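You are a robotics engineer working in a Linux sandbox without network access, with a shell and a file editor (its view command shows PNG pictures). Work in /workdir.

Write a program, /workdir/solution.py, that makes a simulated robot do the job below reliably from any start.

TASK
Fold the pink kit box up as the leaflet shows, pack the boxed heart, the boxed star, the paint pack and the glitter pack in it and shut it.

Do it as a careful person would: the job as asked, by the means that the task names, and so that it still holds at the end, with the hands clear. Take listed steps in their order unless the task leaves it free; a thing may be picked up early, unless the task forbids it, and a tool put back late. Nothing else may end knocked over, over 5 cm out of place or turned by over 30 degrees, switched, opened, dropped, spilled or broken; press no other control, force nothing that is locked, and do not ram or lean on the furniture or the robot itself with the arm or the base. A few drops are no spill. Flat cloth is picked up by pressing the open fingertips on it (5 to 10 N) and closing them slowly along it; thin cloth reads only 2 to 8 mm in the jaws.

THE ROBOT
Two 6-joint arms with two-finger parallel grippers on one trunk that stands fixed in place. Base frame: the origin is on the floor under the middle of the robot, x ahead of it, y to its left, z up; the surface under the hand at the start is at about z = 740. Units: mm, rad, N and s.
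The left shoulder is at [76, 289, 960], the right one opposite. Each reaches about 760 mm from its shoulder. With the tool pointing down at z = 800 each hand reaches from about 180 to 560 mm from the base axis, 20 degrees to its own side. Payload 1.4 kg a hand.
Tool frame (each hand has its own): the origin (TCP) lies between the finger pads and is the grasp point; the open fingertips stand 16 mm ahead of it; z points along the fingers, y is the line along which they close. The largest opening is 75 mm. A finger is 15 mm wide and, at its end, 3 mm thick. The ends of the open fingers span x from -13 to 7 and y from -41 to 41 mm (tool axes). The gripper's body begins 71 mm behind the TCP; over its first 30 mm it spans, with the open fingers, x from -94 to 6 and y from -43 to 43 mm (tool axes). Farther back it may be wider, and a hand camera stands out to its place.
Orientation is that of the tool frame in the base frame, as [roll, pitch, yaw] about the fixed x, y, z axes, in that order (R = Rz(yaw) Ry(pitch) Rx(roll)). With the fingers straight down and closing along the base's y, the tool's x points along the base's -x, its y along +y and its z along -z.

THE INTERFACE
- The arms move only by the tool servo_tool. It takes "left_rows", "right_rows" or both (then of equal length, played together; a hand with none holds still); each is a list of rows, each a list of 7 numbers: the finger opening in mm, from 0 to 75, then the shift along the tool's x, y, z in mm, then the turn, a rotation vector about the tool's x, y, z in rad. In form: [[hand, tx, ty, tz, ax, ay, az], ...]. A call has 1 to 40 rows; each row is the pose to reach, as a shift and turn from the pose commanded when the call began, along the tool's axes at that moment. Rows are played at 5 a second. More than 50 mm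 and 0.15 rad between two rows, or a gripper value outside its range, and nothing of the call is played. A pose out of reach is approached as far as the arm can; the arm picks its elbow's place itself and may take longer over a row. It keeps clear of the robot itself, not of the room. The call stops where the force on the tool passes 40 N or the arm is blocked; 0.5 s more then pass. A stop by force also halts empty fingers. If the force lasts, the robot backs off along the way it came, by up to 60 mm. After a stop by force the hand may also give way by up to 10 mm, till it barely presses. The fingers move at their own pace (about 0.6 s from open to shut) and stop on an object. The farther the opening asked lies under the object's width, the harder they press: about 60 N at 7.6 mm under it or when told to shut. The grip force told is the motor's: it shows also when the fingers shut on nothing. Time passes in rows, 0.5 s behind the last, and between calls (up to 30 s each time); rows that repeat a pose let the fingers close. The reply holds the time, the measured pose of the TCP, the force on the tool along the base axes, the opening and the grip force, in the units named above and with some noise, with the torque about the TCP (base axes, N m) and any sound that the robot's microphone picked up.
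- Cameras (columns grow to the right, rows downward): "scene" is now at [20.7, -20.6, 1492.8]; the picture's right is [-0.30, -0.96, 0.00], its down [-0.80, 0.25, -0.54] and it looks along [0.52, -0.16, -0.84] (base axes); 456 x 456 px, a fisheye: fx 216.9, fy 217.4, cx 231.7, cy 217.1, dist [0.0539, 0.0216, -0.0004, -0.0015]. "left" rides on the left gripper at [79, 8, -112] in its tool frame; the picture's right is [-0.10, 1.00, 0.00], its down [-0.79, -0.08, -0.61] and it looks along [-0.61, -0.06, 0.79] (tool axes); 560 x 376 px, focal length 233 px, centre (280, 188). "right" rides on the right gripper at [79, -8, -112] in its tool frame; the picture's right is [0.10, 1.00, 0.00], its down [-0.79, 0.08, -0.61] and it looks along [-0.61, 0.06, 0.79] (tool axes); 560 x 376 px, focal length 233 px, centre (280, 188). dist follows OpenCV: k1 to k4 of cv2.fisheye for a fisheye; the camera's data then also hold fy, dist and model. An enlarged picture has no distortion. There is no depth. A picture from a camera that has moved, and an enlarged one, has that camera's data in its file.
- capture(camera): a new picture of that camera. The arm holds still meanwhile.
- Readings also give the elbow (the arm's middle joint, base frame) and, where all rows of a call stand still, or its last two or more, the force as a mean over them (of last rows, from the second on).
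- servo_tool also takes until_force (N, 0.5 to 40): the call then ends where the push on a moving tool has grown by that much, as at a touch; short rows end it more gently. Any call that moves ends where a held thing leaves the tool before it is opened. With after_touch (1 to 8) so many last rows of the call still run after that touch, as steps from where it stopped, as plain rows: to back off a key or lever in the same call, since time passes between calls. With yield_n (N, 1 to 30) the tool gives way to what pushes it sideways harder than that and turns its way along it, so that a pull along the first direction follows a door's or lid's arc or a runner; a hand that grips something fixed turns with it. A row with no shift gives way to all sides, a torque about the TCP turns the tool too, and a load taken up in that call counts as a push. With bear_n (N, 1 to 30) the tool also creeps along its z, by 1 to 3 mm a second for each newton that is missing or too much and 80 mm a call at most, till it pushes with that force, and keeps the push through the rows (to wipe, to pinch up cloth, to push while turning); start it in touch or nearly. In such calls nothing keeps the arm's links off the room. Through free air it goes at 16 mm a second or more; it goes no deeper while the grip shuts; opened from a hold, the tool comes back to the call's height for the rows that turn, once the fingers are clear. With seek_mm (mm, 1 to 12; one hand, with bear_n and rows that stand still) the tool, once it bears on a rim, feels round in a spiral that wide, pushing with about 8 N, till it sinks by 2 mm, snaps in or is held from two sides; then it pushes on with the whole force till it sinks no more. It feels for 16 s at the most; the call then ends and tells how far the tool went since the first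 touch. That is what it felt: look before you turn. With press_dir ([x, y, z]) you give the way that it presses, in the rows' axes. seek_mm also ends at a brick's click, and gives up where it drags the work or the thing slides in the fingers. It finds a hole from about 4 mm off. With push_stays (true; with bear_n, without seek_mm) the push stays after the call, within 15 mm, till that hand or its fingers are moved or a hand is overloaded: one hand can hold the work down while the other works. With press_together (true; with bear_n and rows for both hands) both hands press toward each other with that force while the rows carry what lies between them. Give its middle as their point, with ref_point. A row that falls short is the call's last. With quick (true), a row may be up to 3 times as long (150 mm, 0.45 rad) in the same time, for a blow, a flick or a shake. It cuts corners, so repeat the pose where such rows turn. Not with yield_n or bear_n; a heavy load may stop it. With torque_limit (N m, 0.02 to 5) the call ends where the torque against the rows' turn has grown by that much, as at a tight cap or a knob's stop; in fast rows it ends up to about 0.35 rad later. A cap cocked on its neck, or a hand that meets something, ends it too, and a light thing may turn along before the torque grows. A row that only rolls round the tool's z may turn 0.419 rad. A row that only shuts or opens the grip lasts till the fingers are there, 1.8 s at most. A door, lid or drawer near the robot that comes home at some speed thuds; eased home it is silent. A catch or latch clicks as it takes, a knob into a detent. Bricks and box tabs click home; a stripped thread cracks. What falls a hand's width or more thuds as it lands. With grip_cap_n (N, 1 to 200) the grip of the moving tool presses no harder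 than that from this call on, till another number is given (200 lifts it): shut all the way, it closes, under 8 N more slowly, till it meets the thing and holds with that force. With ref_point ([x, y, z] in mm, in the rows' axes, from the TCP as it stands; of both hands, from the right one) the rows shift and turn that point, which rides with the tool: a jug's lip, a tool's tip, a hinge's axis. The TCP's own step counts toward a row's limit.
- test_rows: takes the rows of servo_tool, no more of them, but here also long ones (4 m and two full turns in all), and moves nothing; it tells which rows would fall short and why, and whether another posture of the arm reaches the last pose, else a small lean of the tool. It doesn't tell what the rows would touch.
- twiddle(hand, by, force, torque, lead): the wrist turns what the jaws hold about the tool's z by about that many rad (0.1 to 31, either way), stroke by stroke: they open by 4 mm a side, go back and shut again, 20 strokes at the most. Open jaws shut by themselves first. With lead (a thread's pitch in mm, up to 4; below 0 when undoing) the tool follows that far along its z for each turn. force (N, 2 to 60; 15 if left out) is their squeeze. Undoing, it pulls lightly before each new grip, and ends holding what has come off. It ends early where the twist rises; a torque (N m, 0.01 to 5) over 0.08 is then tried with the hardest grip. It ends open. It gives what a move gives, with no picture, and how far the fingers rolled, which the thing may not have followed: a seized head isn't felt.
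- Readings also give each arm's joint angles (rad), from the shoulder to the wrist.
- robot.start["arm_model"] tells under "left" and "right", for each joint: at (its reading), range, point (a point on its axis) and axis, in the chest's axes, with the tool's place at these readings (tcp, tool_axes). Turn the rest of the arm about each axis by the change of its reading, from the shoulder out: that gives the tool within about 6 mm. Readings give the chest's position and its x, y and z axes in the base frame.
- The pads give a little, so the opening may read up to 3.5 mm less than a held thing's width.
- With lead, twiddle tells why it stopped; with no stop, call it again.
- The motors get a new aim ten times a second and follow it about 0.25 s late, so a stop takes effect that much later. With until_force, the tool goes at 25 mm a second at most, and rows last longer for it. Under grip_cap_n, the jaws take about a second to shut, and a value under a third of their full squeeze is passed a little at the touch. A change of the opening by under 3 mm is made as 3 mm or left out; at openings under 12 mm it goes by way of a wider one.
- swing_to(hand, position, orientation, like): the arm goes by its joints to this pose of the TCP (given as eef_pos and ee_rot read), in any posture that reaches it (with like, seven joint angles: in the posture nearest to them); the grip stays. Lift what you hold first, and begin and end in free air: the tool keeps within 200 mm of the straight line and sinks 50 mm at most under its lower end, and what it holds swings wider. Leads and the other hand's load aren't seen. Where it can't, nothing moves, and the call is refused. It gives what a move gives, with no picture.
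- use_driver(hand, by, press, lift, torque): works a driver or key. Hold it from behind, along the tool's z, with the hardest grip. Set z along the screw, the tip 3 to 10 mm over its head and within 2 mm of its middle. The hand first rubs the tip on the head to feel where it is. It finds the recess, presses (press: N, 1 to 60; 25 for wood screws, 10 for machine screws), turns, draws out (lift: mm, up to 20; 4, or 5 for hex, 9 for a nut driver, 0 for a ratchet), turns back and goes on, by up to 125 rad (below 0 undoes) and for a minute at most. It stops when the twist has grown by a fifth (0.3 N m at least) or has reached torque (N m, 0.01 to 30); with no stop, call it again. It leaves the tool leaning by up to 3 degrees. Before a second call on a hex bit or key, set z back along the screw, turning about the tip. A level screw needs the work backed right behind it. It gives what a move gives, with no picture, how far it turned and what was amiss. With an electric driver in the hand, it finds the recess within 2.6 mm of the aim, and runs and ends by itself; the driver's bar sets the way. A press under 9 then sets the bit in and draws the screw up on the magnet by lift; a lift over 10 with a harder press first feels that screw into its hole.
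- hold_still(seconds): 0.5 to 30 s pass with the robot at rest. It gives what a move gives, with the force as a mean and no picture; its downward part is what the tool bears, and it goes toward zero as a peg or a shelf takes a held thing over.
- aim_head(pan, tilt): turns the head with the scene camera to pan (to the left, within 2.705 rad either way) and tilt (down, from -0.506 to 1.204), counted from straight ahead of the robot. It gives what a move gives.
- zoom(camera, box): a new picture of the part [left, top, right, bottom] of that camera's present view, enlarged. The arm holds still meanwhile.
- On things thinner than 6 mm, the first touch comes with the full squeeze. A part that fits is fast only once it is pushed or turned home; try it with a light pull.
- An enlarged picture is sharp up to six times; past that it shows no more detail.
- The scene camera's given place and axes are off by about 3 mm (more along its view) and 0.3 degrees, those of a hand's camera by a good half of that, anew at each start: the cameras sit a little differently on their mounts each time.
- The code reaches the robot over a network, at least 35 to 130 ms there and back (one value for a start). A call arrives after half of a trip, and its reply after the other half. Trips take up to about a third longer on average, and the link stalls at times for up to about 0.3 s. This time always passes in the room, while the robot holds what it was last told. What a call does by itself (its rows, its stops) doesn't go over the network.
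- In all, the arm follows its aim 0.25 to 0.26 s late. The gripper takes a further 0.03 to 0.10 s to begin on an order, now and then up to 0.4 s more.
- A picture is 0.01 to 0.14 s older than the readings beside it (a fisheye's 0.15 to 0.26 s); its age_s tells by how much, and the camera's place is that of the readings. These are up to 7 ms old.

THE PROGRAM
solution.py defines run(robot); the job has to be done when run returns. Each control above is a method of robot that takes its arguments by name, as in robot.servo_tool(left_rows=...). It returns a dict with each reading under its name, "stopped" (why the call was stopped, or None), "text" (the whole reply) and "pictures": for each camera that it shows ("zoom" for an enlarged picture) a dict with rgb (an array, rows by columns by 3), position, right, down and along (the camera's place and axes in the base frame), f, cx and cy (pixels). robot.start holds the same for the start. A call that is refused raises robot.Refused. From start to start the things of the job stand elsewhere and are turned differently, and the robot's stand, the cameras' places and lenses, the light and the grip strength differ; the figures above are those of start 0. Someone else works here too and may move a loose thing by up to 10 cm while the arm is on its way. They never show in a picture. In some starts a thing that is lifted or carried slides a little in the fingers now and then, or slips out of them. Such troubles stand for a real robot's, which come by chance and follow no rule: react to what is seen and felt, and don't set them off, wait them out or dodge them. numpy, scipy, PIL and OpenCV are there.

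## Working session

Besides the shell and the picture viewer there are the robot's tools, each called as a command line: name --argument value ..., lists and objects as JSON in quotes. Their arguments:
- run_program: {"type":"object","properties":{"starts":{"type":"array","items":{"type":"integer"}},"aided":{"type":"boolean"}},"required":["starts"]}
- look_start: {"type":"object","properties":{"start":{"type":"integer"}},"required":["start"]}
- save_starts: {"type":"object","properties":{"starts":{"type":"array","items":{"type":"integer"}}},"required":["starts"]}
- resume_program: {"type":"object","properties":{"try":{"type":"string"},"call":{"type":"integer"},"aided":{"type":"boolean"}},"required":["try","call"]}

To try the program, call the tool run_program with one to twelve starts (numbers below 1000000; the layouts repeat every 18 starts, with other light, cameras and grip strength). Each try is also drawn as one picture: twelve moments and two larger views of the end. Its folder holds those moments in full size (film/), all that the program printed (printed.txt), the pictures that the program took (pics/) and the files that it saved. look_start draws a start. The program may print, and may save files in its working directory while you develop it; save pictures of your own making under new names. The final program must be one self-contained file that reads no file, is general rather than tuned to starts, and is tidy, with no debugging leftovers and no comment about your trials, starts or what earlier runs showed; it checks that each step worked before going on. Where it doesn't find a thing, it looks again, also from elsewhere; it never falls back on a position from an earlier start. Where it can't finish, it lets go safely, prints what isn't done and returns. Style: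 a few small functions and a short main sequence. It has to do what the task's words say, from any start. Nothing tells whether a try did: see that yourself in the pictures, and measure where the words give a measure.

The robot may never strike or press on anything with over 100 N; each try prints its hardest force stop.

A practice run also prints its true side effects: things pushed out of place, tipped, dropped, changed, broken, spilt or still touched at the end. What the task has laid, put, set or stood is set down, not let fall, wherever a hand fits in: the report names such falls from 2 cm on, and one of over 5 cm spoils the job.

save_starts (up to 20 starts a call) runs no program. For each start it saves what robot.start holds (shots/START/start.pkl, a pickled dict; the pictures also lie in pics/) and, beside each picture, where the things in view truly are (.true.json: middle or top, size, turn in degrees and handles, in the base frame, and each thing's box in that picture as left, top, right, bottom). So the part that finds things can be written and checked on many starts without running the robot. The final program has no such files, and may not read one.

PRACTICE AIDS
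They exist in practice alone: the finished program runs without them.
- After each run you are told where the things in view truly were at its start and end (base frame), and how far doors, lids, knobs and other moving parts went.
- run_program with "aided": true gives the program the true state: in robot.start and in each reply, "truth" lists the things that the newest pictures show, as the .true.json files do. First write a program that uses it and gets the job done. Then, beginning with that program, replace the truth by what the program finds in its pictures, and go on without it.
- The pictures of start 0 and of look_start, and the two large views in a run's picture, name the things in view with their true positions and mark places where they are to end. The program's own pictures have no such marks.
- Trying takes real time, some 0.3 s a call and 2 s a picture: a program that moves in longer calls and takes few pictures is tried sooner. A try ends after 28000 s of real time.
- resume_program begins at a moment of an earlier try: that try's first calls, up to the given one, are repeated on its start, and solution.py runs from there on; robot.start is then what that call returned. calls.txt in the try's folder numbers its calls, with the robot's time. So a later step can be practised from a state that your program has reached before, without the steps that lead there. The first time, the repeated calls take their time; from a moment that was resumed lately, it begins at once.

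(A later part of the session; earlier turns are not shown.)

```bash
cd /workdir; cat src/a_base.py src/b_move.py
```

```text
import re
from itertools import product, takewhile

import cv2
import numpy as np
from scipy.ndimage import map_coordinates
from scipy.spatial.transform import Rotation

TABLE = 740.0
CARD = 2.6
UP = np.array([0.0, 0.0, 1.0])
TIP = np.array([2.0, 0.0, 16.0])
JOINTS = [0, 1, 3, 4, 5, 6]
STIFF = np.array([72, 72, 72, 10, 10, 10.0])
SAG = np.radians([0, 0.07, 0.17, 0.6, 0.5, 0])
FREE = np.zeros(6)
BULGES = np.array([[95, 0, -128], [-94, 0, -100], [-44, 0, -220], [0, 43, -60], [0, -43, -60]])


class Failed(Exception):
    """A step that could not be done."""


def vec(*v):
    return np.array(v, float)


def unit(v):
    return np.asarray(v, float) / np.linalg.norm(v)


def turn(v):
    return cv2.Rodrigues(np.asarray(v, float))[0]


def spin(degrees):
    return turn(np.radians(degrees) * UP)


def bearing(v):
    return np.degrees(np.arctan2(v[1], v[0]))


def wrap(angle, period=360):
    return (angle + period / 2) % period - period / 2


def rotvec(R):
    return Rotation.from_matrix(R).as_rotvec()


def cross(a, b):
    return np.array([a[1] * b[2] - a[2] * b[1], a[2] * b[0] - a[0] * b[2], a[0] * b[1] - a[1] * b[0]])


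def shove(force, at=(0, 0, 0)):
    """A push: a force and its torque, when it acts so far from the middle of the fingertips."""
    return np.r_[force, cross(at, force)]


def attitude(yaw, lean=0.0, toward=0.0):
    """Tool axes: fingers down and turned by yaw, then leant so that they point toward a bearing (degrees)."""
    t = np.radians(toward)
    tilt = turn(np.radians(lean) * vec(np.sin(t), -np.cos(t), 0))
    return tilt @ spin(yaw) @ np.diag([-1.0, 1.0, -1.0])


def tilted(R, degrees):
    """The tool turned about the line along which its fingers close."""
    return R @ turn(vec(0, -np.radians(degrees), 0))


class Arm:
    """One arm: its kinematics, the errors of its readings and the pose last commanded."""

    def __init__(self, start, side):
        model = start["arm_model"][side]
        chest = np.array(start["chest position"])
        self.side, self.sign = side, 1 if side == "left" else -1
        self.home = np.array(model["at"])[JOINTS]
        self.limits = np.array(model["range"])[JOINTS]
        self.points = np.array(model["point"])[JOINTS] + chest
        self.axes = [unit(a) for a in np.array(model["axis"])[JOINTS]]
        self.tcp = np.array(model["tcp"]) + chest
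        self.tool = Rotation.from_matrix(np.array(model["tool_axes"]).T).as_matrix()
        self.errors = np.zeros(12)
        self.read(start)
        self.resync()
        self.grip = min(75.0, self.opening)

    def read(self, reply):
        self.q = np.array(reply[self.side + "_joint angles"])[JOINTS]
        self.seen = (np.array(reply[self.side + "_eef_pos"]),
                     Rotation.from_euler("xyz", reply[self.side + "_ee_rot"]).as_matrix())
        self.opening = reply[self.side + "_opening"]
        self.squeeze = reply[self.side + "_grip_force"]
        self.force = np.array(reply[self.side + "_force"])

    def resync(self):
        """Take the pose that was reached as the commanded one."""
        self.told, self.q_told, self.push, self.adrift = self.seen, self.q, FREE, True
        self.aim = self.where()

    def chain(self, q):
        """TCP, tool axes, joint points and joint axes at these joint angles."""
        R, t, points, axes = np.eye(3), np.zeros(3), [], []
        for axis, point, angle in zip(self.axes, self.points, q - self.home):
            points.append(R @ point + t)
            axes.append(R @ axis)
            Q = turn(axis * angle)
            t, R = t + R @ (point - Q @ point), R @ Q
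        return R @ self.tcp + t, R @ self.tool, np.array(points), np.array(axes)

    def bent(self, q):
        """The chain as it truly stands, with gravity's sag and the calibrated errors."""
        p, R, P, A = self.chain(q)
        masses = [(1, 1.3, (P[1] + P[2]) / 2), (2, 1.0, (P[2] + P[3]) / 2), (3, 0.7, P[4]),
                  (5, 0.8, p + R @ vec(-44, 0, -90))]
        load = [9.8e-3 * A[j] @ cross(UP, sum(m * (c - P[j]) for link, m, c in masses if link >= j))
                for j in range(6)]
        p, R, P, A = self.chain(q + self.errors[:6] + SAG * load)
        return p + self.errors[6:9], R, P + self.errors[6:9], A

    def where(self):
        """True place of the fingertips and true tool axes."""
        p, R = self.bent(self.q - SAG * STIFF * (self.q_told - self.q))[:2]
        return p + R @ TIP, R

    def pushing(self, q, push):
        """The joint angles to command so that the fingertips, held at q, give this push."""
        p, R, P, A = self.bent(q)
        levers = np.cross(A, p + R @ TIP - P)
        ahead = (1 / STIFF + SAG) * (levers @ push[:3] + A @ push[3:]) / 1000
        ahead /= max(1, np.linalg.norm(ahead @ levers) / 115)
        return np.clip(q + ahead, self.limits[:, 0] + 0.02, self.limits[:, 1] - 0.02)

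    def solve(self, tip, R, q):
        """Joint readings that truly give this pose, and the miss in mm and degrees: the tool's attitude gives way first."""
        low, high = self.limits[:, 0] + 0.04, self.limits[:, 1] - 0.04
        for _ in range(40):
            p, S, P, A = self.bent(q)
            p = p + S @ TIP
            miss = np.r_[tip - p, 15 * rotvec(R @ S.T)]
            J = np.vstack([np.cross(A, p - P).T, 15 * A.T])
            for _ in range(3):
                step = np.linalg.solve(J.T @ J + 3 * np.eye(6), J.T @ miss)
                J[:, ((q <= low) & (step < 0)) | ((q >= high) & (step > 0))] = 0
            q = np.clip(q + step / max(1, np.abs(step).max() / 0.3), low, high)
            if np.abs(step).max() < 3e-4:
                break
        return q, np.linalg.norm(miss[:3]), np.degrees(np.linalg.norm(miss[3:]) / 15)

    def strain(self, poses):
        """How badly these poses suit the arm: degrees that the tool gives way, plus any lack of room at the trunk."""
        q, worst = vec(0, 0.8, 1.4, 0.9, 1.57, 0), 0
        for tip, R, *_ in poses:
            q, miss, askew = self.solve(tip, R, q)
            hand = tip + BULGES @ R.T
            crowded = np.minimum(190 - hand[:, 0], 920 - hand[:, 2]).max()
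            worst = max(worst, askew + 10 * miss + max(0, crowded))
        return worst

    def heading(self, point, yaw):
        """Of the two yaws that close the fingers along the same line, the one that suits the wrist."""
        ahead = bearing(point - self.points[0])
        return ahead + wrap(yaw - ahead, 180)


def between(a, b, step, swing=0.125):
    """Poses (tip, axes, opening, push) from a to b, in rows no longer than step."""
    w = rotvec(a[1].T @ b[1])
    n = int(max(1, np.ceil(np.linalg.norm(b[0] - a[0]) / step), np.ceil(np.linalg.norm(w) / swing),
                np.ceil(np.linalg.norm(b[3][:3] - a[3][:3]) / 4)))
    return [(a[0] + (b[0] - a[0]) * t, a[1] @ turn(w * t), b[2], a[3] + (b[3] - a[3]) * t)
            for t in np.arange(1, n + 1) / n]


def evened(paths):
    n = max(map(len, paths.values()))
    return {arm: rows + rows[-1:] * (n - len(rows)) for arm, rows in paths.items()}


class Rig:
    """The robot with its two calibrated arms."""

    def __init__(self, robot):
        self.robot = robot
        self.left, self.right = Arm(robot.start, "left"), Arm(robot.start, "right")
        self.arms = (self.left, self.right)
        self.heard, self.head = "", None

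    def path(self, arm, stops, step):
        """Rows (tip, axes, opening, push, joint angles) through the stops; None in a stop keeps the last value."""
        last, poses = (*arm.aim, arm.grip, arm.push), []
        for stop in stops:
            if len(stop) == 3 and stop[0] is None and stop[1] is None:
                poses += [last] * 2
            poses += between(last, [old if new is None else new for old, new in zip(last, (*stop, None, None, None))], step)
            last = poses[-1]
        q, told, rows = arm.q, arm.q_told, []
        for tip, R, grip, push in poses:
            q, miss, askew = arm.solve(tip, R, q)
            if miss > 3 or askew > 45:
                raise Failed(f"the {arm.side} hand does not reach {tip.round()}")
            goal = arm.pushing(q, push)
            (p0, R0), (p1, R1) = arm.chain(told)[:2], arm.chain(goal)[:2]
            n = int(max(np.linalg.norm(p1 - p0) / 44, np.linalg.norm(rotvec(R0.T @ R1)) / 0.135)) + 1
            rows += [(tip, R, grip, push, told + (goal - told) * k / n) for k in range(1, n + 1)]
            told = goal
        return rows

    def send(self, paths, **options):
        call = {}
        for arm, rows in paths.items():
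            p0, R0 = arm.told
            call[arm.side + "_rows"] = out = []
            for tip, R, grip, push, q in rows:
                p, S = arm.chain(q)[:2]
                out.append([float(v) for v in (grip, *(R0.T @ (p - p0)), *rotvec(R0.T @ S))])
        try:
            reply = self.robot.servo_tool(**call, **options)
        except self.robot.Refused as refusal:
            raise Failed(f"a move was refused: {refusal}")
        for arm, rows in paths.items():
            tip, R, arm.grip, arm.push, arm.q_told = rows[-1]
            arm.told, arm.aim = arm.chain(arm.q_told)[:2], (tip, R)
        self.heard += reply["text"]
        for arm in self.arms:
            arm.read(reply)
        return reply

    def play(self, paths, **options):
        """Plays the rows. After a jolt to a pressing hand or a snap in the jaws, both hands take up their work again."""
        self.heard = ""
        for _ in range(6):
            paths = evened(paths)
            while True:
                reply = self.send({arm: rows[:40] for arm, rows in paths.items()}, **options)
                if reply["stopped"] or "out of reach" in reply["text"]:
                    break
                paths = {arm: rows[40:] for arm, rows in paths.items()}
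                if not any(paths.values()):
                    return
            jolt = re.search(r"row (\d+) \((\w+) hand\): the (force|held thing)", reply["stopped"] or "")
            done = max(0, int(jolt[1]) - 2) if jolt else 0
            left = {arm: paths[arm][done:] if arm in paths else [(*arm.aim, arm.grip, arm.push)] for arm in self.arms}
            for arm in self.arms if reply["stopped"] else paths:
                arm.resync()
            if not jolt or jolt[3] == "force" and not left[getattr(self, jolt[2])][0][3].any():
                break
            again = evened({arm: self.path(arm, [left[arm][0][:4]], 10) for arm in self.arms})
            paths = {arm: again[arm] + left[arm][1:] for arm in self.arms}
        raise Failed("a move was stopped: " + (reply["stopped"] or "out of reach"))

    def anchor(self, arm):
        """After a stop the commanded pose is only roughly known: an absolute move in free air sets it again."""
        if arm.adrift:
            p, R = arm.told
            reply = self.robot.swing_to(hand=arm.side, position=p.tolist(), like=np.insert(arm.q_told, 2, 0).tolist(),
                                        orientation=Rotation.from_matrix(R).as_euler("xyz").tolist())
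            arm.read(reply)
            arm.adrift = False

    def go(self, arm, *stops, step=35, **options):
        self.play({arm: self.path(arm, stops, step)}, **options)

    def track(self, arm, *stops, trim=FREE[:3]):
        """Goes from stop to stop, each time making up for what the soft joints fell short; gives the last correction."""
        for tip, *rest in stops:
            self.go(arm, (tip + trim, *rest), step=8)
            trim = np.clip(trim + 0.8 * (tip - arm.where()[0]), -14, 14)
        return trim

    def lift_off(self, arm, height=70):
        """Lifts a pressing hand without dragging the card."""
        tip = vec(*arm.where()[0][:2], arm.aim[0][2])
        self.go(arm, (tip,), (None, None, None, FREE), (tip + height * UP,))

    def let_go(self):
        """Eases off and opens both hands where they are."""
        for arm in self.arms:
            self.go(arm, (*arm.where(), None, FREE), (None, None, min(75, arm.opening + 20)), grip_cap_n=200)

    def park(self):
        """Takes both hands up and out of the head's view."""
        paths = {}
        for arm in self.arms:
            tip, spot = arm.aim[0], vec(280, 350 * arm.sign, TABLE + 240)
            if np.linalg.norm(tip - spot) > 1:
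                above = vec(*tip[:2], max(tip[2], TABLE + 100))
                paths[arm] = self.path(arm, [(above, None, None, FREE), (spot, attitude(0))], 40)
        if paths:
            self.play(paths)
        for arm in self.arms:
            self.anchor(arm)
```

```bash
cd /workdir; cat src/c_box.py src/d_see.py
```

```text
def mirrored(half):
    return [(-half[0][0], half[0][1]), *half, *[(-x, y) for x, y in half[:0:-1]]]


# The flat blank: each panel's parent and outline. The first edge is its crease. Side 1 is at +x, side -1 mirrors it.
PANELS = {
    "base": (None, mirrored([(86.5, -61.5), (86.5, 61.5)])),
    "front wall": ("base", mirrored([(87.5, -61.5), (87.5, -107)])),
    "wall top": ("front wall", mirrored([(83.5, -107), (83.5, -113.5)])),
    "inner wall": ("wall top", mirrored([(83.2, -113.5), (81, -156), (65.5, -156), (63, -159.3), (33, -159.3), (30, -156)])),
    "back wall": ("base", mirrored([(87.5, 61.5), (87.5, 107.5)])),
    "lid": ("back wall", mirrored([(83, 107.5), (83, 221)])),
    "flap": ("lid", mirrored([(77.5, 221), (65, 257.5)])),
}
for _s in (1, -1):
    for _name, _parent, _outline in (
            ("side", "base", [(86.5, -58.5), (86.5, 58.5), (131.5, 58.5), (131.5, -58.5)]),
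            ("front ear", ("side", _s), [(90, -58.5), (129.5, -58.5), (129.5, -97), (119, -116), (90, -116)]),
            ("back ear", ("side", _s), [(90, 58.5), (129.5, 58.5), (129.5, 91.5), (119, 111.5), (90, 111.5)]),
            ("wing", "lid", [(83, 114), (83, 214), (118.5, 200.5), (118.5, 154), (104.5, 128.5), (96, 119.5), (89, 115.5)])):
        PANELS[_name, _s] = _parent, [(_s * x, y) for x, y in _outline]
BLANK = [[(0, 257.5), (65, 257.5), (77.5, 221), (82.5, 221), (83, 214), (118.5, 200.5), (118.5, 154),
          (104.5, 128.5), (96, 119.5), (89, 115.5)],
         [(90, 111.5), (119, 111.5), (129.5, 91.5), (129.5, 59), (131.5, 58.5), (131.5, -58.5), (129.5, -59),
          (129.5, -97), (119, -116), (90, -116)],
         [(83.2, -116), (81, -156), (65.5, -156), (63, -159.3), (33, -159.3), (30, -156), (0, -156)]]


class Frame:
    """A place on the table. For the box, x points to a side, y toward the lid and z up from the table."""

    def __init__(self, x, y, yaw):
        self.pose = dict(x=x, y=y, yaw=yaw)

    origin = property(lambda self: vec(self.pose["x"], self.pose["y"], TABLE))
    yaw = property(lambda self: self.pose["yaw"])
    R = property(lambda self: spin(self.yaw))

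    def at(self, *p):
        return self.origin + self.R @ vec(*p)

    def local(self, p):
        return (p - self.origin) @ self.R


WORK = Frame(385, 0, 180)


def hinged(outline):
    """A panel's corners, a point on its crease and the way that the panel lies from there."""
    corners = np.array([(x, y, CARD / 2) for x, y in outline])
    out = unit(cross(corners[1] - corners[0], UP))
    return corners, corners[0], out * np.sign(out @ (corners[2] - corners[0]))


HINGED = {part: hinged(outline) for part, (_, outline) in PANELS.items()}


class Box(Frame):
    """The kit box: its place and, in degrees, how far each panel is folded."""
    swing = 0.4

    def __init__(self, x, y, yaw):
        super().__init__(x, y, yaw)
        self.pose.update(dict.fromkeys(PANELS, 0.0))

    def faces(self, eye):
        """What the eye sees, from the bottom up: polygons that count 1 for a pink face and 0 for a cut edge."""
        placed, slabs = {None: (self.R, self.origin)}, []
        for part, (parent, _) in PANELS.items():
            corners, point, out = HINGED[part]
            R, t = placed[parent]
            Q = turn(np.radians(self.pose[part]) * cross(out, UP))
            placed[part] = R, t = R @ Q, t + R @ (point - Q @ point)
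            middle = corners @ R.T + t
            skin = R[:, 2] * np.copysign(CARD / 2, R[:, 2] @ (eye - middle[0]))
            slabs.append((middle + skin, middle - skin))
        for near, far in sorted(slabs, key=lambda slab: round(slab[0][:, 2].mean() / 4)):
            if near[:, 2].max() > TABLE + 8:
                yield np.r_[near[1:], near[:1], far[:1], far[:0:-1]], 0
            yield near, 1


class Item(Frame):
    """A block to pack: its size, key and mean tint, its place in the box and the way the fingers are turned to put it there."""
    swing = 2

    def __init__(self, name, size, key, mean, place, across, label=()):
        super().__init__(0, 0, 0)
        self.name, self.size, self.key, self.mean = name, vec(*size), key, vec(*mean)
        self.place, self.across, self.label = place, across, label

    def corners(self):
        return self.origin + (np.array(list(product((-0.5, 0.5), (-0.5, 0.5), (0, 1)))) * self.size) @ self.R.T

    def faces(self, eye):
        """The block's faces, and with more weight the vivid label of a pale one."""
        corners = self.corners()
        for face in ([1, 3, 7, 5], [0, 1, 3, 2], [4, 5, 7, 6], [0, 1, 5, 4], [2, 3, 7, 6]):
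            yield corners[face], 1
        if self.label:
            yield np.array([self.at(x, y, self.size[2]) for x, y in self.label]), 3


KIT = (("paint pack", (75, 26, 17), (-0.85, 0.9), (-0.45, 0.46), (-26, -20), 0),
       ("glitter pack", (40, 26, 17), (-1.17, -0.24), (-0.58, -0.16), (44, -20), 0),
       ("boxed heart", (56, 46, 17), (0.93, 1.33), (0.25, 0.68), (-35, 24), 90, mirrored([(24.5, -9), (24.5, 19)])),
       ("boxed star", (56, 46, 17), (-0.85, 0.9), (-0.21, 0.07), (35, 24), 90))


PLACE = ["x", "y", "yaw"]
HIDDEN = 195
PINK, GREY = (0.11, 0.38), (-0.25, 0.45)


class View:
    """A picture with its camera."""

    def __init__(self, picture):
        self.rgb = picture["rgb"]  #dev
        self.eye = np.array(picture["position"], float)
        self.R = Rotation.from_matrix(np.array([picture[k] for k in ("right", "down", "along")]).T).as_matrix()
        self.f, self.centre = picture["f"], vec(picture["cx"], picture["cy"]) - 0.5
        log = np.log(cv2.GaussianBlur(picture["rgb"].astype(np.float32), (0, 0), 0.6) + 8)
        self.tint = log[..., ::2] - log[..., 1:2]
        self.pink = self.tint.sum(2)
        self.tint -= np.median(self.tint[self.pink <= max(-0.14, np.percentile(self.pink, 3))], 0)

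    def project(self, points):
        c = (points - self.eye) @ self.R
        return self.centre + self.f * c[..., :2] / np.maximum(c[..., 2:], 1)

    def point(self, pixel, height=0):
        """The point at this height over the table that a pixel shows."""
        ray = self.R @ vec(*(pixel - self.centre), self.f)
        return self.eye + ray * (TABLE + height - self.eye[2]) / ray[2]

    def card(self):
        """For each pixel, from -1 to 1, how much it looks like a face of the card and not like table or cut edge."""
        line = cv2.morphologyEx(self.pink, cv2.MORPH_BLACKHAT, np.ones((7, 7)))
        card = np.clip(np.clip((self.pink - 0.06) / 0.2, -1, 1) - 2 * np.clip((line - 0.1) / 0.1, 0, 1), -1, 1)
        card[max(0, int(self.project(vec(HIDDEN, 0, TABLE))[1])):] = 0
        return card

    def unlike(self, colour):
        """How far each pixel's tint, taken relative to the wood's, lies from this one."""
        return np.linalg.norm(self.tint - np.float32(colour), axis=2)

    def goods(self):
        """For each pixel, how much it looks like an item: -1 for table or card, 0.2 for white or grey, 1 for a vivid colour."""
        odd = np.minimum(np.minimum(self.unlike((0, 0)), self.unlike(PINK)), 0.5)
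        vivid = np.clip((np.minimum(odd, self.unlike(GREY)) - 0.35) / 0.1, -1, 1)
        return 0.6 * np.clip((odd - 0.06 - 0.3 * np.maximum(cv2.dilate(odd, np.ones((5, 5))), 0.25)) / 0.08, -1, 1) + 0.4 * vivid


class Fit:
    """Moves a thing till its drawing covers as much of the evidence in a view as it can."""

    def __init__(self, thing, view, evidence):
        self.thing, self.view, self.evidence = thing, view, cv2.resize(evidence, None, fx=2, fy=2)

    def covered(self):
        """Sum and mean of the evidence under the drawing."""
        faces = [(2 * self.view.project(polygon) + 0.5, weight) for polygon, weight in self.thing.faces(self.view.eye)]
        corners, size = np.concatenate([polygon for polygon, _ in faces]), np.array(self.evidence.shape[1::-1])
        low = np.clip(corners.min(0), 0, size - 1).astype(int)
        high = np.clip(corners.max(0) + 2, low + 1, size).astype(int)
        drawing = np.zeros((high - low)[::-1], np.float32)
        for polygon, weight in faces:
            cv2.fillPoly(drawing, [np.rint(16 * (polygon - low)).astype(np.int32)], weight, shift=4)
        total = cv2.sumElems(drawing * self.evidence[low[1]:high[1], low[0]:high[0]])[0]
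        return total, total / max(1, cv2.sumElems(drawing)[0])

    def score(self, change):
        self.thing.pose.update(change)
        return self.covered()[0]

    def choose(self, changes):
        self.thing.pose.update(max(changes, key=self.score))

    def climb(self, keys, steps):
        pose, best = self.thing.pose, self.score({})
        for step in steps:
            before = None
            while best != before:
                before = best
                for key, sign in product(keys, (1, -1)):
                    old = pose[key]
                    score = self.score({key: old + sign * step * {"x": 1, "y": 1, "yaw": self.thing.swing}.get(key, 2)})
                    if score <= best:
                        pose[key] = old
                    best = max(best, score)
        return dict(pose)


def overhead(rig, point, span):
    """An enlarged picture from the head, about span wide at this point."""
    c = (point - rig.head.eye) @ rig.head.R
    middle = rig.head.centre + rig.head.f * np.arctan2(np.hypot(*c[:2]), c[2]) * unit(c[:2])
    half = rig.head.f * np.arctan(span / 2 / np.linalg.norm(c))
    corners = np.clip([*(middle - half), *(middle + half)], 0, len(rig.head.pink))
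    return View(rig.robot.zoom(camera="scene", box=corners.tolist())["pictures"]["zoom"])


def survey(rig):
    """The whole of the table that the hands can reach."""
    return overhead(rig, vec(430, 0, TABLE), 1150)


def blobs(mask):
    """The middles of a mask's patches, the largest first."""
    _, _, stats, middles = cv2.connectedComponentsWithStats(mask.astype(np.uint8))
    return middles[1 + np.argsort(-stats[1:, cv2.CC_STAT_AREA])]


def search_box(view, box):
    """Finds the box anywhere in the view, however it is turned."""
    fit, found = Fit(box, view, view.card()), []
    for pixel, yaw in product(blobs(view.pink > 0.12)[:1], range(0, 360, 24)):
        x, y, _ = view.point(pixel) - spin(yaw) @ vec(0, 45, 0)
        box.pose.update(x=x, y=y, yaw=yaw)
        found.append(fit.climb(PLACE, (16, 8, 4)))
    fit.choose(found or [{}])


def look(rig, box, *parts):
    """Parks the hands and measures where the box is and how far these panels are folded."""
    rig.park()
    for _ in range(4):
        before = box.origin
        view = overhead(rig, box.at(0, 45, 15), 500)
        fit = Fit(box, view, view.card())
        fit.climb(PLACE, (8, 4, 2))
        for _ in range(2):
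            for part in parts:
                fit.choose([{part: angle} for angle in range(0, 130, 3)])
            fit.climb(PLACE + list(parts), (2, 1, 0.5, 0.25))
        report(rig, box, parts, fit)  #dev
        if fit.covered()[1] < 0.3:
            search_box(survey(rig), box)
        elif np.linalg.norm(box.origin - before) < 30:
            return
    raise Failed("the box is not to be seen")


def spot_item(view, item):
    """Tries the item's shape on the patches of its key colour; a patch that goes on past the item's ends counts less."""
    fit, found = Fit(item, view, view.goods()), []
    tints = [Fit(item, view, view.tint[..., k].copy()) for k in (0, 1)]
    key = (view.unlike(item.key) < 0.55 * np.linalg.norm(item.key)).astype(np.uint8)
    places = [view.point(pixel, 17) for pixel in blobs(cv2.dilate(key, np.ones((3, 3))))]
    for x, y, _ in [p for p in places if 150 < p[0] < 720 and abs(p[1]) < 560][:5]:
        trials = []
        for yaw in range(0, 360 if item.label else 180, 30):
            item.pose.update(x=x, y=y, yaw=yaw)
            trials.append(fit.climb(PLACE, (4, 2, 1, 0.5, 0.25)))
        fit.choose(trials)
        pose, miss = dict(item.pose), np.linalg.norm([tint.covered()[1] for tint in tints] - item.mean)
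        if miss < 0.17 + 0.45 * np.linalg.norm(item.mean) and fit.covered()[1] > -0.25:
            for x, y, _ in [item.at(end * item.size[0], 0, 0) for end in (0.7, -0.7)]:
                item.pose.update(x=x, y=y)
                miss += fit.covered()[1] / 4
            found.append((miss, pose))
    if found:
        item.pose.update(min(found, key=lambda entry: entry[0])[1])
    return bool(found)


def find_item(rig, item):
    """Finds the item with the head, first on the whole table and then from close by; failing that, with the hands' cameras."""
    rig.park()
    if spot_item(survey(rig), item) and spot_item(overhead(rig, item.origin, 300), item):
        return
    say('not seen by the head', item.name)  #dev
    for arm, y in product(rig.arms, (400, 230, 60)):
        rig.park()
        rig.go(arm, (vec(440, y * arm.sign, TABLE + 170), attitude(0), 0, FREE))
        if spot_item(hand_view(rig, arm), item):
            return rig.park()
    raise Failed(f"the {item.name} is not to be seen")
```

```bash
cd /workdir; cat src/d_true.py src/e_fold.py
```

```text
def blank_outline(box):
    """Points along the flat blank's free edges, and their outward normals."""
    points, normals = [], []
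    for line in BLANK:
        for a, b in zip(np.array(line), np.array(line[1:])):
            n, d = int(np.linalg.norm(b - a) // 6), unit(b - a)
            for k, s in product(range(n), (1, -1)):
                x, y = a + (b - a) * (k + 0.5) / n
                points.append(box.at(s * x, y, CARD))
                normals.append(box.R @ vec(-s * d[1], d[0], 0))
    return np.array(points), np.array(normals)


def edge_offsets(view, u, n, reach):
    """How far along each normal the picture turns from pink to wood, and whether it does."""
    s = np.arange(-reach - 2, reach + 2.01, 0.5)
    q = u[:, None] + s[None, :, None] * n[:, None]
    v = map_coordinates(cv2.GaussianBlur(view.pink, (0, 0), 0.55), [q[..., 1], q[..., 0]], order=1, cval=np.nan)
    s, rows = s[4:-4], np.arange(len(u))
    step = np.nan_to_num(np.where((v[:, :-8] > 0.15) & (v[:, 8:] < -0.1), v[:, :-8] - v[:, 8:], 0))
    slope = np.nan_to_num(v[:, 2:-6] - v[:, 6:-2]) * (step > 0)
    k = np.argmax(slope * (1 - 0.3 * np.abs(s) / reach), 1)
    w = np.maximum(slope - 0.5 * slope[rows, k][:, None], 0) * (np.abs(s - s[k][:, None]) <= 2)
    return (w * s).sum(1) / (w.sum(1) + 1e-9), step[rows, k] > 0.35


def locate_camera(view, box):
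    """Moves the view's camera till the flat blank's outline fits; gives the fit's information matrix."""
    points, normals = blank_outline(box)
    eye0, R0 = view.eye, view.R
    prior = np.diag([1 / 10 ** 2] * 3 + [1 / 60 ** 2] * 3)
    for reach in (35, 30, 25, 18, 12, 8, 5, 4, 3, 3):
        u = view.project(points)
        t = view.project(points + np.cross(UP, normals)) - u
        n = np.c_[t[:, 1], -t[:, 0]] / (np.linalg.norm(t, axis=1)[:, None] + 1e-9)
        n *= np.sign(np.sum(n * (view.project(points + normals) - u), 1))[:, None]
        d, good = edge_offsets(view, u, n, reach)
        if good.sum() < 30:
            return None
        moves = [np.broadcast_to(e, points.shape) for e in np.eye(3)]
        moves += [np.cross(e * 1e-3, points - view.eye) for e in np.eye(3)]
        J = np.array([np.sum((view.project(points - m) - u) * n, 1) for m in moves]).T[good]
        d, x, sofar = d[good], np.zeros(6), np.r_[view.eye - eye0, 1e3 * rotvec(view.R @ R0.T)]
        for _ in range(10):
            w = 1 / ((reach / 5) ** 2 + (d - J @ x) ** 2)
            info = J.T @ (J * w[:, None]) + prior
            x = np.linalg.solve(info, J.T @ (w * d) - prior @ sofar)
        view.eye, view.R = view.eye + x[:3], turn(x[3:] * 1e-3) @ view.R
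    return info if np.median(np.abs(d - J @ x)) < 0.5 else None


def hand_view(rig, arm):
    """A picture of the hand's camera, placed by the calibrated arm."""
    view = View(rig.robot.capture(camera=arm.side)["pictures"][arm.side])
    p0, R0 = arm.seen
    view.mount, view.q = (R0.T @ (view.eye - p0), R0.T @ view.R), arm.q
    view.eye, view.R = camera_pose(arm, view)
    rig.robot.log[-1][2]['cam'] = (view.eye, view.R)  #dev
    return view


def camera_pose(arm, view):
    p, R = arm.bent(view.q)[:2]
    return p + R @ (view.mount[0] + arm.errors[9:]), R @ view.mount[1]


def fit_errors(arm, fits):
    """Joint offsets, base shift and camera shift that explain where the hand's camera was; gives each view's misfit."""
    spread = np.r_[np.radians([0.5, 1, 1, 2, 2, 4]), 8, 8, 8, 1.7, 1.7, 1.7]

    def misses():
        out = []
        for view, info in fits:
            eye, R = camera_pose(arm, view)
            noise = np.linalg.inv(info) + np.diag([0.7 ** 2] * 3 + [3.0 ** 2] * 3)
            out.append(np.linalg.solve(np.linalg.cholesky(noise), np.r_[view.eye - eye, 1e3 * rotvec(view.R @ R.T)]))
        return np.concatenate(out + [arm.errors / spread])

    for _ in range(3):
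        r, base, J = misses(), arm.errors, []
        for e in np.diag(spread * 0.01):
            arm.errors = base + e
            J.append((misses() - r) / 0.01)
        arm.errors = base - spread * np.linalg.lstsq(np.array(J).T, r, rcond=None)[0]
    p, R = arm.bent(arm.q_told)[:2]
    arm.aim = p + R @ TIP, R
    return np.sqrt(np.mean(misses()[:-12].reshape(-1, 6) ** 2, 1))


def viewpoints(arm, box):
    """Varied poses from which the hand's camera sees the flat blank."""
    x, y, _ = box.local(vec(380, 50 * arm.sign, TABLE))
    target = box.at(np.clip(x, -130, 130), np.clip(y, -90, 160), 0)
    for yaw, lean, toward, height in ((20, 10, 180, 150), (-20, 25, 90, 110), (45, 35, 45, 100), (90, 20, 130, 110),
                                      (130, 30, 90, 90), (60, 0, 0, 80), (0, 25, -20, 110)):
        R = attitude(-arm.sign * yaw, lean, -arm.sign * toward)
        sight, eye = R @ unit([-0.3, 0, 0.95]), R @ vec(77, 0, -128)
        yield target - sight * (height + eye[2]) / -sight[2] - eye, R, 0


def calibrate(rig, arm, box):
    """Learns the arm's errors from pictures of the flat blank; tells whether they agree."""
    arm.errors, fits, misfit = np.zeros(12), [], []
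    for pose in viewpoints(arm, box):
        if arm.strain([pose]) < 30:
            rig.go(arm, pose)
            view = hand_view(rig, arm)
            info = locate_camera(view, box)
            if info is not None:
                fits.append((view, info))
                misfit = fit_errors(arm, fits)
    while len(fits) > 4 and max(misfit) > 2.5:
        del fits[np.argmax(misfit)]
        misfit = fit_errors(arm, fits)
    say(arm.side, np.round(misfit, 1), np.degrees(arm.errors[:6]).round(1), arm.errors[6:].round(1))  #dev
    return len(fits) >= 4 and max(misfit) <= 2.5


class Crease:
    """A crease of the box: a point on it, the way its flap lies when flat and the flap's length."""

    def __init__(self, box, x, y, way, length, height=CARD / 2):
        self.point, self.length, self.bearing = box.at(x, y, height), length, box.yaw + way
        self.out = spin(self.bearing)[:, 0]

    def axes(self, angle):
        """Along the flap and normal to it, when it is folded by this angle."""
        a = np.radians(angle)
        return np.cos(a) * self.out + np.sin(a) * UP, np.cos(a) * UP - np.sin(a) * self.out

    def at(self, angle, radius, under=0.0):
        along, normal = self.axes(angle)
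        return self.point + radius * along - under * normal

    def force(self, angle, size):
        return shove(size * self.axes(angle)[1])

    def tool(self, arm, lean):
        """Fingers that close across the crease and point toward the flap's side by lean."""
        return attitude(arm.heading(self.point, self.bearing + 90), lean, self.bearing)


class Straddle:
    """An open hand astride a crease: one fingertip pins the card behind it, the other's pad takes the flap's edge."""

    def __init__(self, arm, crease, tilt, start):
        self.arm, self.crease, self.tilt, self.start = arm, crease, tilt, start
        self.behind = 68 - crease.length * np.cos(np.radians(start))

    def pose(self, roll, opening, ask, push, on_one=True):
        crease = self.crease
        half = (opening / 2 + 1.5) * crease.axes(roll)[0]
        force = -push * UP - (roll > 0) * push / 6 * crease.out
        return (crease.at(0, -self.behind, -CARD / 2) + half, tilted(crease.tool(self.arm, roll), self.tilt), ask,
                shove(force, -half * on_one))

    def reach(self, angle, radius, under=0.0):
        """From the pinning fingertip to a point on the flap, and that line's slope."""
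        way = self.crease.at(angle, radius, under) - self.crease.at(0, -self.behind, -CARD / 2)
        return way, np.degrees(np.arcsin(unit(way)[2]))

    def rolled(self, angle, push):
        """The hand rolled about the pinning fingertip till the flap stands at this angle."""
        if angle < 120:
            way, slope = self.reach(angle, self.crease.length)
            most = 38 if 0 < self.start < 35 else 30
            roll = min(most, slope - max(0, self.reach(self.start, self.crease.length)[1] - 2)) if angle < 110 else 30
        else:
            way, roll = self.reach(angle, self.behind / 2, 2.8)
        opening = way @ self.crease.axes(roll)[0] - 1.5
        return self.pose(roll, opening, max(12, opening - np.interp(angle, [80, 110], [10, 3])), push, angle < 160)


def easiest(options, strain):
    """The first option that suits the arm, or else the one that suits it best."""
    tried = []
    for option in options:
        tried.append((strain(option), option))
        if tried[-1][0] < 1:
            break
    return min(tried, key=lambda entry: entry[0])[1]


def creases(box, panel):
    """The places along a flat-lying panel's crease at which a hand can take it, the best first."""
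    if panel == "flap":
        return [Crease(box, x, 221, 90, 36.5) for x in (0, 20, -20)]
    name, s = panel
    if name == "wing":
        return [Crease(box, s * 83, 177, 90 - 90 * s, 35.5)]
    return [Crease(box, s * 86.5, y, 90 - 90 * s, 45) for y in (0, 18, -18, 36, -36)]


def pry(rig, box, panel, upto=0, hold=0, press=24, squeeze=13):
    """Bends a panel up by one stage. The pad keeps its edge only so far, so a flat one takes three stages to fold."""
    now = box.pose[panel]
    start, upto, hold = (0, 57, 0) if now < 15 else (26, 84, 0) if now < 35 else (43, upto, hold)
    places = creases(box, panel)
    arms = sorted(rig.arms, key=lambda arm: np.linalg.norm(places[0].point - arm.points[0]))
    options = [Straddle(arm, crease, tilt, start) for tilt in (0, 10, -10, 20, -20, 30) for crease in places for arm in arms]
    hand = easiest(options, lambda o: o.arm.strain([o.rolled(a, 0) for a in range(start, upto, 15)]))
    arm = hand.arm
    say('pry', panel, start, arm.side, 'tilt', hand.tilt, box.local(hand.crease.point))  #dev
    tip, R = hand.pose(2 if start else -2.5, 74.5, 0, 0)[:2]
    rig.go(arm, (tip + 80 * UP, R, 74.5, FREE), (tip + 40 * UP,), grip_cap_n=squeeze)
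    tip = tip + rig.track(arm, (tip + 30 * UP,)) * vec(1, 1, 0)
    landing = [(tip + 4 * UP,), (tip + UP,), (tip, R, None, shove(-4 * UP))]
    if start:
        rig.go(arm, *landing, hand.pose(2, 74.5, 74.5, press), step=7)
        tell(arm, box, 'landed')  #dev
    else:
        rig.go(arm, *landing, (tip, R, None, shove(-0.7 * press * UP)), step=7)
        tell(arm, box, 'landed')  #dev
        for ask in np.array([22, 17, 12]) + hand.crease.length - 2.5:
            rig.go(arm, (None, None, ask))
            if arm.opening > ask + 2:
                break
        hand.behind = arm.opening + 1.5 - hand.crease.length
        say('  bite', ask, arm.opening)  #dev
    rig.go(arm, *[hand.rolled(a, press) for a in (start, start, *range(start, upto + 1, 3))])
    tell(arm, box, 'rolled'); snap(rig, box, 'roll')  #dev
    if hold:
        rig.robot.hold_still(seconds=hold)
    back = [hand.rolled(a, 8) for a in range(upto, min(80, (start + upto) // 2 - 10), -10)]
    rig.go(arm, *[(tip, R, min(75, ask + min(20, 4 * k)), push) for k, (tip, R, ask, push) in enumerate(back, 1 if hold else 5)],
           grip_cap_n=200)
    rig.lift_off(arm)


def underway(box):
    """The places that the box passes as it slides to the work place and turns there."""
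    middle, places = vec(0, 49, 0), []
    a, b = box.at(*middle), WORK.at(*middle)
    for t in np.linspace(0, 1, 13):
        yaw = box.yaw + t * wrap(WORK.yaw - box.yaw)
        places.append(Frame(*(a + (b - a) * min(1, 3 * t) - spin(yaw) @ middle)[:2], yaw))
    return places


def sliding(arm, box, grip, hold):
    """The poses of a hand that takes the box along this way, as far as they suit the arm."""
    poses = [(place.at(*grip), place.R @ hold) for place in underway(box)]
    return list(takewhile(lambda pose: arm.strain([pose]) < 2, poses))


def carry(rig, box):
    """Takes the box by a standing side and slides it toward the work place."""
    options = ((arm, side, sliding(arm, box, vec(side * 88, y, 26), tilted(attitude(yaw), tilt)))
               for tilt, y, arm, side, yaw in product((0, 15, -15), (0, 35, -35), rig.arms, (1, -1), (90, -90)))
    arm, side, way = easiest(options, lambda option: len(underway(box)) - len(option[2]))
    say('carry', arm.side, side, len(way))  #dev
    if len(way) < 2:
        raise Failed("no hand reaches the box")
    (tip, R), aside = way[0], box.R @ vec(side * 4, 0, 0)
    rig.go(arm, (tip + aside + 70 * UP, R, 45, FREE))
    rig.go(arm, (tip + aside,), (tip, R, 20), (None, None, 0), step=15, grip_cap_n=30)
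    say('  grip', arm.opening)  #dev
    rig.go(arm, *way, step=15)
    rig.go(arm, (None, None, 35), (None,), (arm.aim[0] + 70 * UP,), grip_cap_n=200)
    box.pose.update(underway(box)[len(way) - 1].pose)


def press_on(rig, arm, point, R, force):
    """Sets the shut fingertips down on a point and presses there."""
    rig.go(arm, (point + 60 * UP, R, 0, FREE), (point + 20 * UP,))
    point = point + rig.track(arm, (point + 12 * UP,), (point + 6 * UP,)) * vec(1, 1, 0)
    rig.go(arm, (point + 3 * UP,), (point,), (None, None, None, shove(-force * UP)), step=8)
    tell(arm, rig.box, 'press')  #dev


def pin(rig, arm, point, force):
    """Holds flat card down, the hand leaning back to its own side."""
    press_on(rig, arm, point, attitude(-30 * arm.sign, 33, -80 * arm.sign), force)


def fold_ear(rig, box, ear):
    """Takes a standing ear by its faces and swings it in, well past square; the other hand pins the blank."""
    def along(angle):
        return box.R @ vec(-sx * np.sin(np.radians(angle)), sy * np.cos(np.radians(angle)), 0)

    def swung(angle, opening, height=29, out=0):
        tip = box.at(sx * (86.5 + out), sy * 58.5, height) + 40 * along(angle)
        ahead = bearing(tip - arm.points[0])
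        return tip, attitude(np.clip(midway + sx * sy * (angle - 75), ahead - 108, ahead + 108)), opening, FREE

    sx, sy = ear[1], -1 if ear[0] == "front ear" else 1
    arm, holder = rig.arms[::-sy]
    pin(rig, holder, box.at(0, -sy * 135, CARD), 15)
    start = int(box.pose[ear]) if box.pose[ear] > 20 else 0
    midway = arm.heading(box.at(sx * 86.5, sy * 58.5, 0), bearing(along(75)))
    rig.go(arm, swung(start, 44, 85, 5), grip_cap_n=12)
    rig.go(arm, swung(start, 44, 29, 5), swung(start + 10, 20, out=2), swung(start + 20, 12), (None, None, 0), step=15)
    say('ear', ear, arm.opening)  #dev
    rig.go(arm, *[swung(a, 0) for a in range(145, start + 25, -10)[::-1]])
    tell(arm, box); snap(rig, box, 'swung')  #dev
    rig.robot.hold_still(seconds=10)
    rig.go(arm, *[swung(a, 0) for a in range(130, 84, -15)], (None, None, 30), swung(85, 30, 85), grip_cap_n=200)
    rig.lift_off(holder)


def tip_up(rig, box, wall):
    """Tips the box by an ear over its front or back edge, so that the table bends that wall up."""
    def tipped(angle):
        Q = turn(-sy * np.radians(angle) * box.R[:, 0])
        return hinge + Q @ (ear - hinge), Q @ R, 0, shove(-min(7, angle) * UP)

    sy, arm = (-1, rig.left) if wall == "front wall" else (1, rig.right)
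    hinge, ear = box.at(0, sy * 61.5, 0), box.at(48, sy * 60, 20)
    R = attitude(arm.heading(ear, box.yaw))
    rig.go(arm, (ear + 70 * UP, R, 36, FREE))
    rig.go(arm, (ear,), (None, None, 0), step=15, grip_cap_n=40)
    say('tip', wall, arm.opening)  #dev
    rig.go(arm, *map(tipped, range(4, 41, 4)))
    tell(arm, box); snap(rig, box, 'tipped', 560)  #dev
    rig.go(arm, *map(tipped, range(36, -1, -4)), (None, None, 30), (ear + 70 * UP,), grip_cap_n=200)


def roll_front(rig, box):
    """Raises the front wall and rolls its inner wall over the ears till the tabs click; the other hand pins the base."""
    def rolling(angle):
        lean = np.interp(angle, [120, 140, 190, 240], [30, 20, 20, 0])
        lead, across = top.at(angle, np.interp(angle, [185, 235], [28, 37]), 3), -top.axes(-lean)[0]
        back = np.interp(angle, [115, 140, 160, 185, 270], [-45, -88, -88, -63, -61])
        opening = max(0, (box.local(lead)[1] - 1.5 - back) / np.cos(np.radians(lean)))
        half = (opening / 2 + 1.5) * across
        force = 8 * top.axes(angle)[1] if angle < 185 else 8 * np.cos(np.radians(angle)) * UP
        return lead - half, front.tool(arm, -lean), opening, shove(force, half)

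    arm, holder = rig.arms
    front, top = Crease(box, 0, -61.5, -90, 94.5), Crease(box, 0, -58, -90, 42.5, 46.5)
    pin(rig, holder, box.at(0, 20, CARD), 20)
    R = front.tool(arm, -35)
    rig.go(arm, (front.at(0, 110, -70), R, 0, FREE))
    rig.go(arm, (front.at(0, 108, -3),), step=15)
    raising = [(front.at(a, np.interp(a, [8, 40], [85, 77]), 3), R, 0, front.force(a + 20, 4)) for a in range(8, 101, 8)]
    rig.go(arm, (front.at(0, 87, -3),), *raising, step=10)
    tell(arm, box, 'up'); snap(rig, box, 'up')  #dev
    rig.go(arm, *map(rolling, range(120, 191, 5)), step=8)
    tell(arm, box, 'a190'); snap(rig, box)  #dev
    rig.go(arm, *map(rolling, range(195, 246, 5)), step=8)
    tell(arm, box, 'a245'); snap(rig, box)  #dev
    rig.go(arm, (box.at(0, -57, 16), None, 0, FREE), grip_cap_n=25)
    for force in (24, 30, 33):
        rig.go(arm, (box.at(0, -58, 12), None, 0, shove(-force * UP)), (None,), (None,))
        if "click" in rig.heard:
            break
    tell(arm, box); snap(rig, box, 'pushed')  #dev
    rig.go(arm, (None, None, 0, FREE), (None, None, 24), (box.at(0, -58, 80),), grip_cap_n=200)
    rig.lift_off(holder)
    box.pose.update({"front wall": 90, "wall top": 84, "inner wall": 96})


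def flatten_top(rig, box):
    """Presses the front wall's top down square, so that the lid's flap can pass over it."""
    press_on(rig, rig.left, box.at(0, -58, 49), attitude(rig.left.heading(box.origin, box.yaw + 90)), 25)
    rig.robot.hold_still(seconds=10)
    rig.lift_off(rig.left)
```

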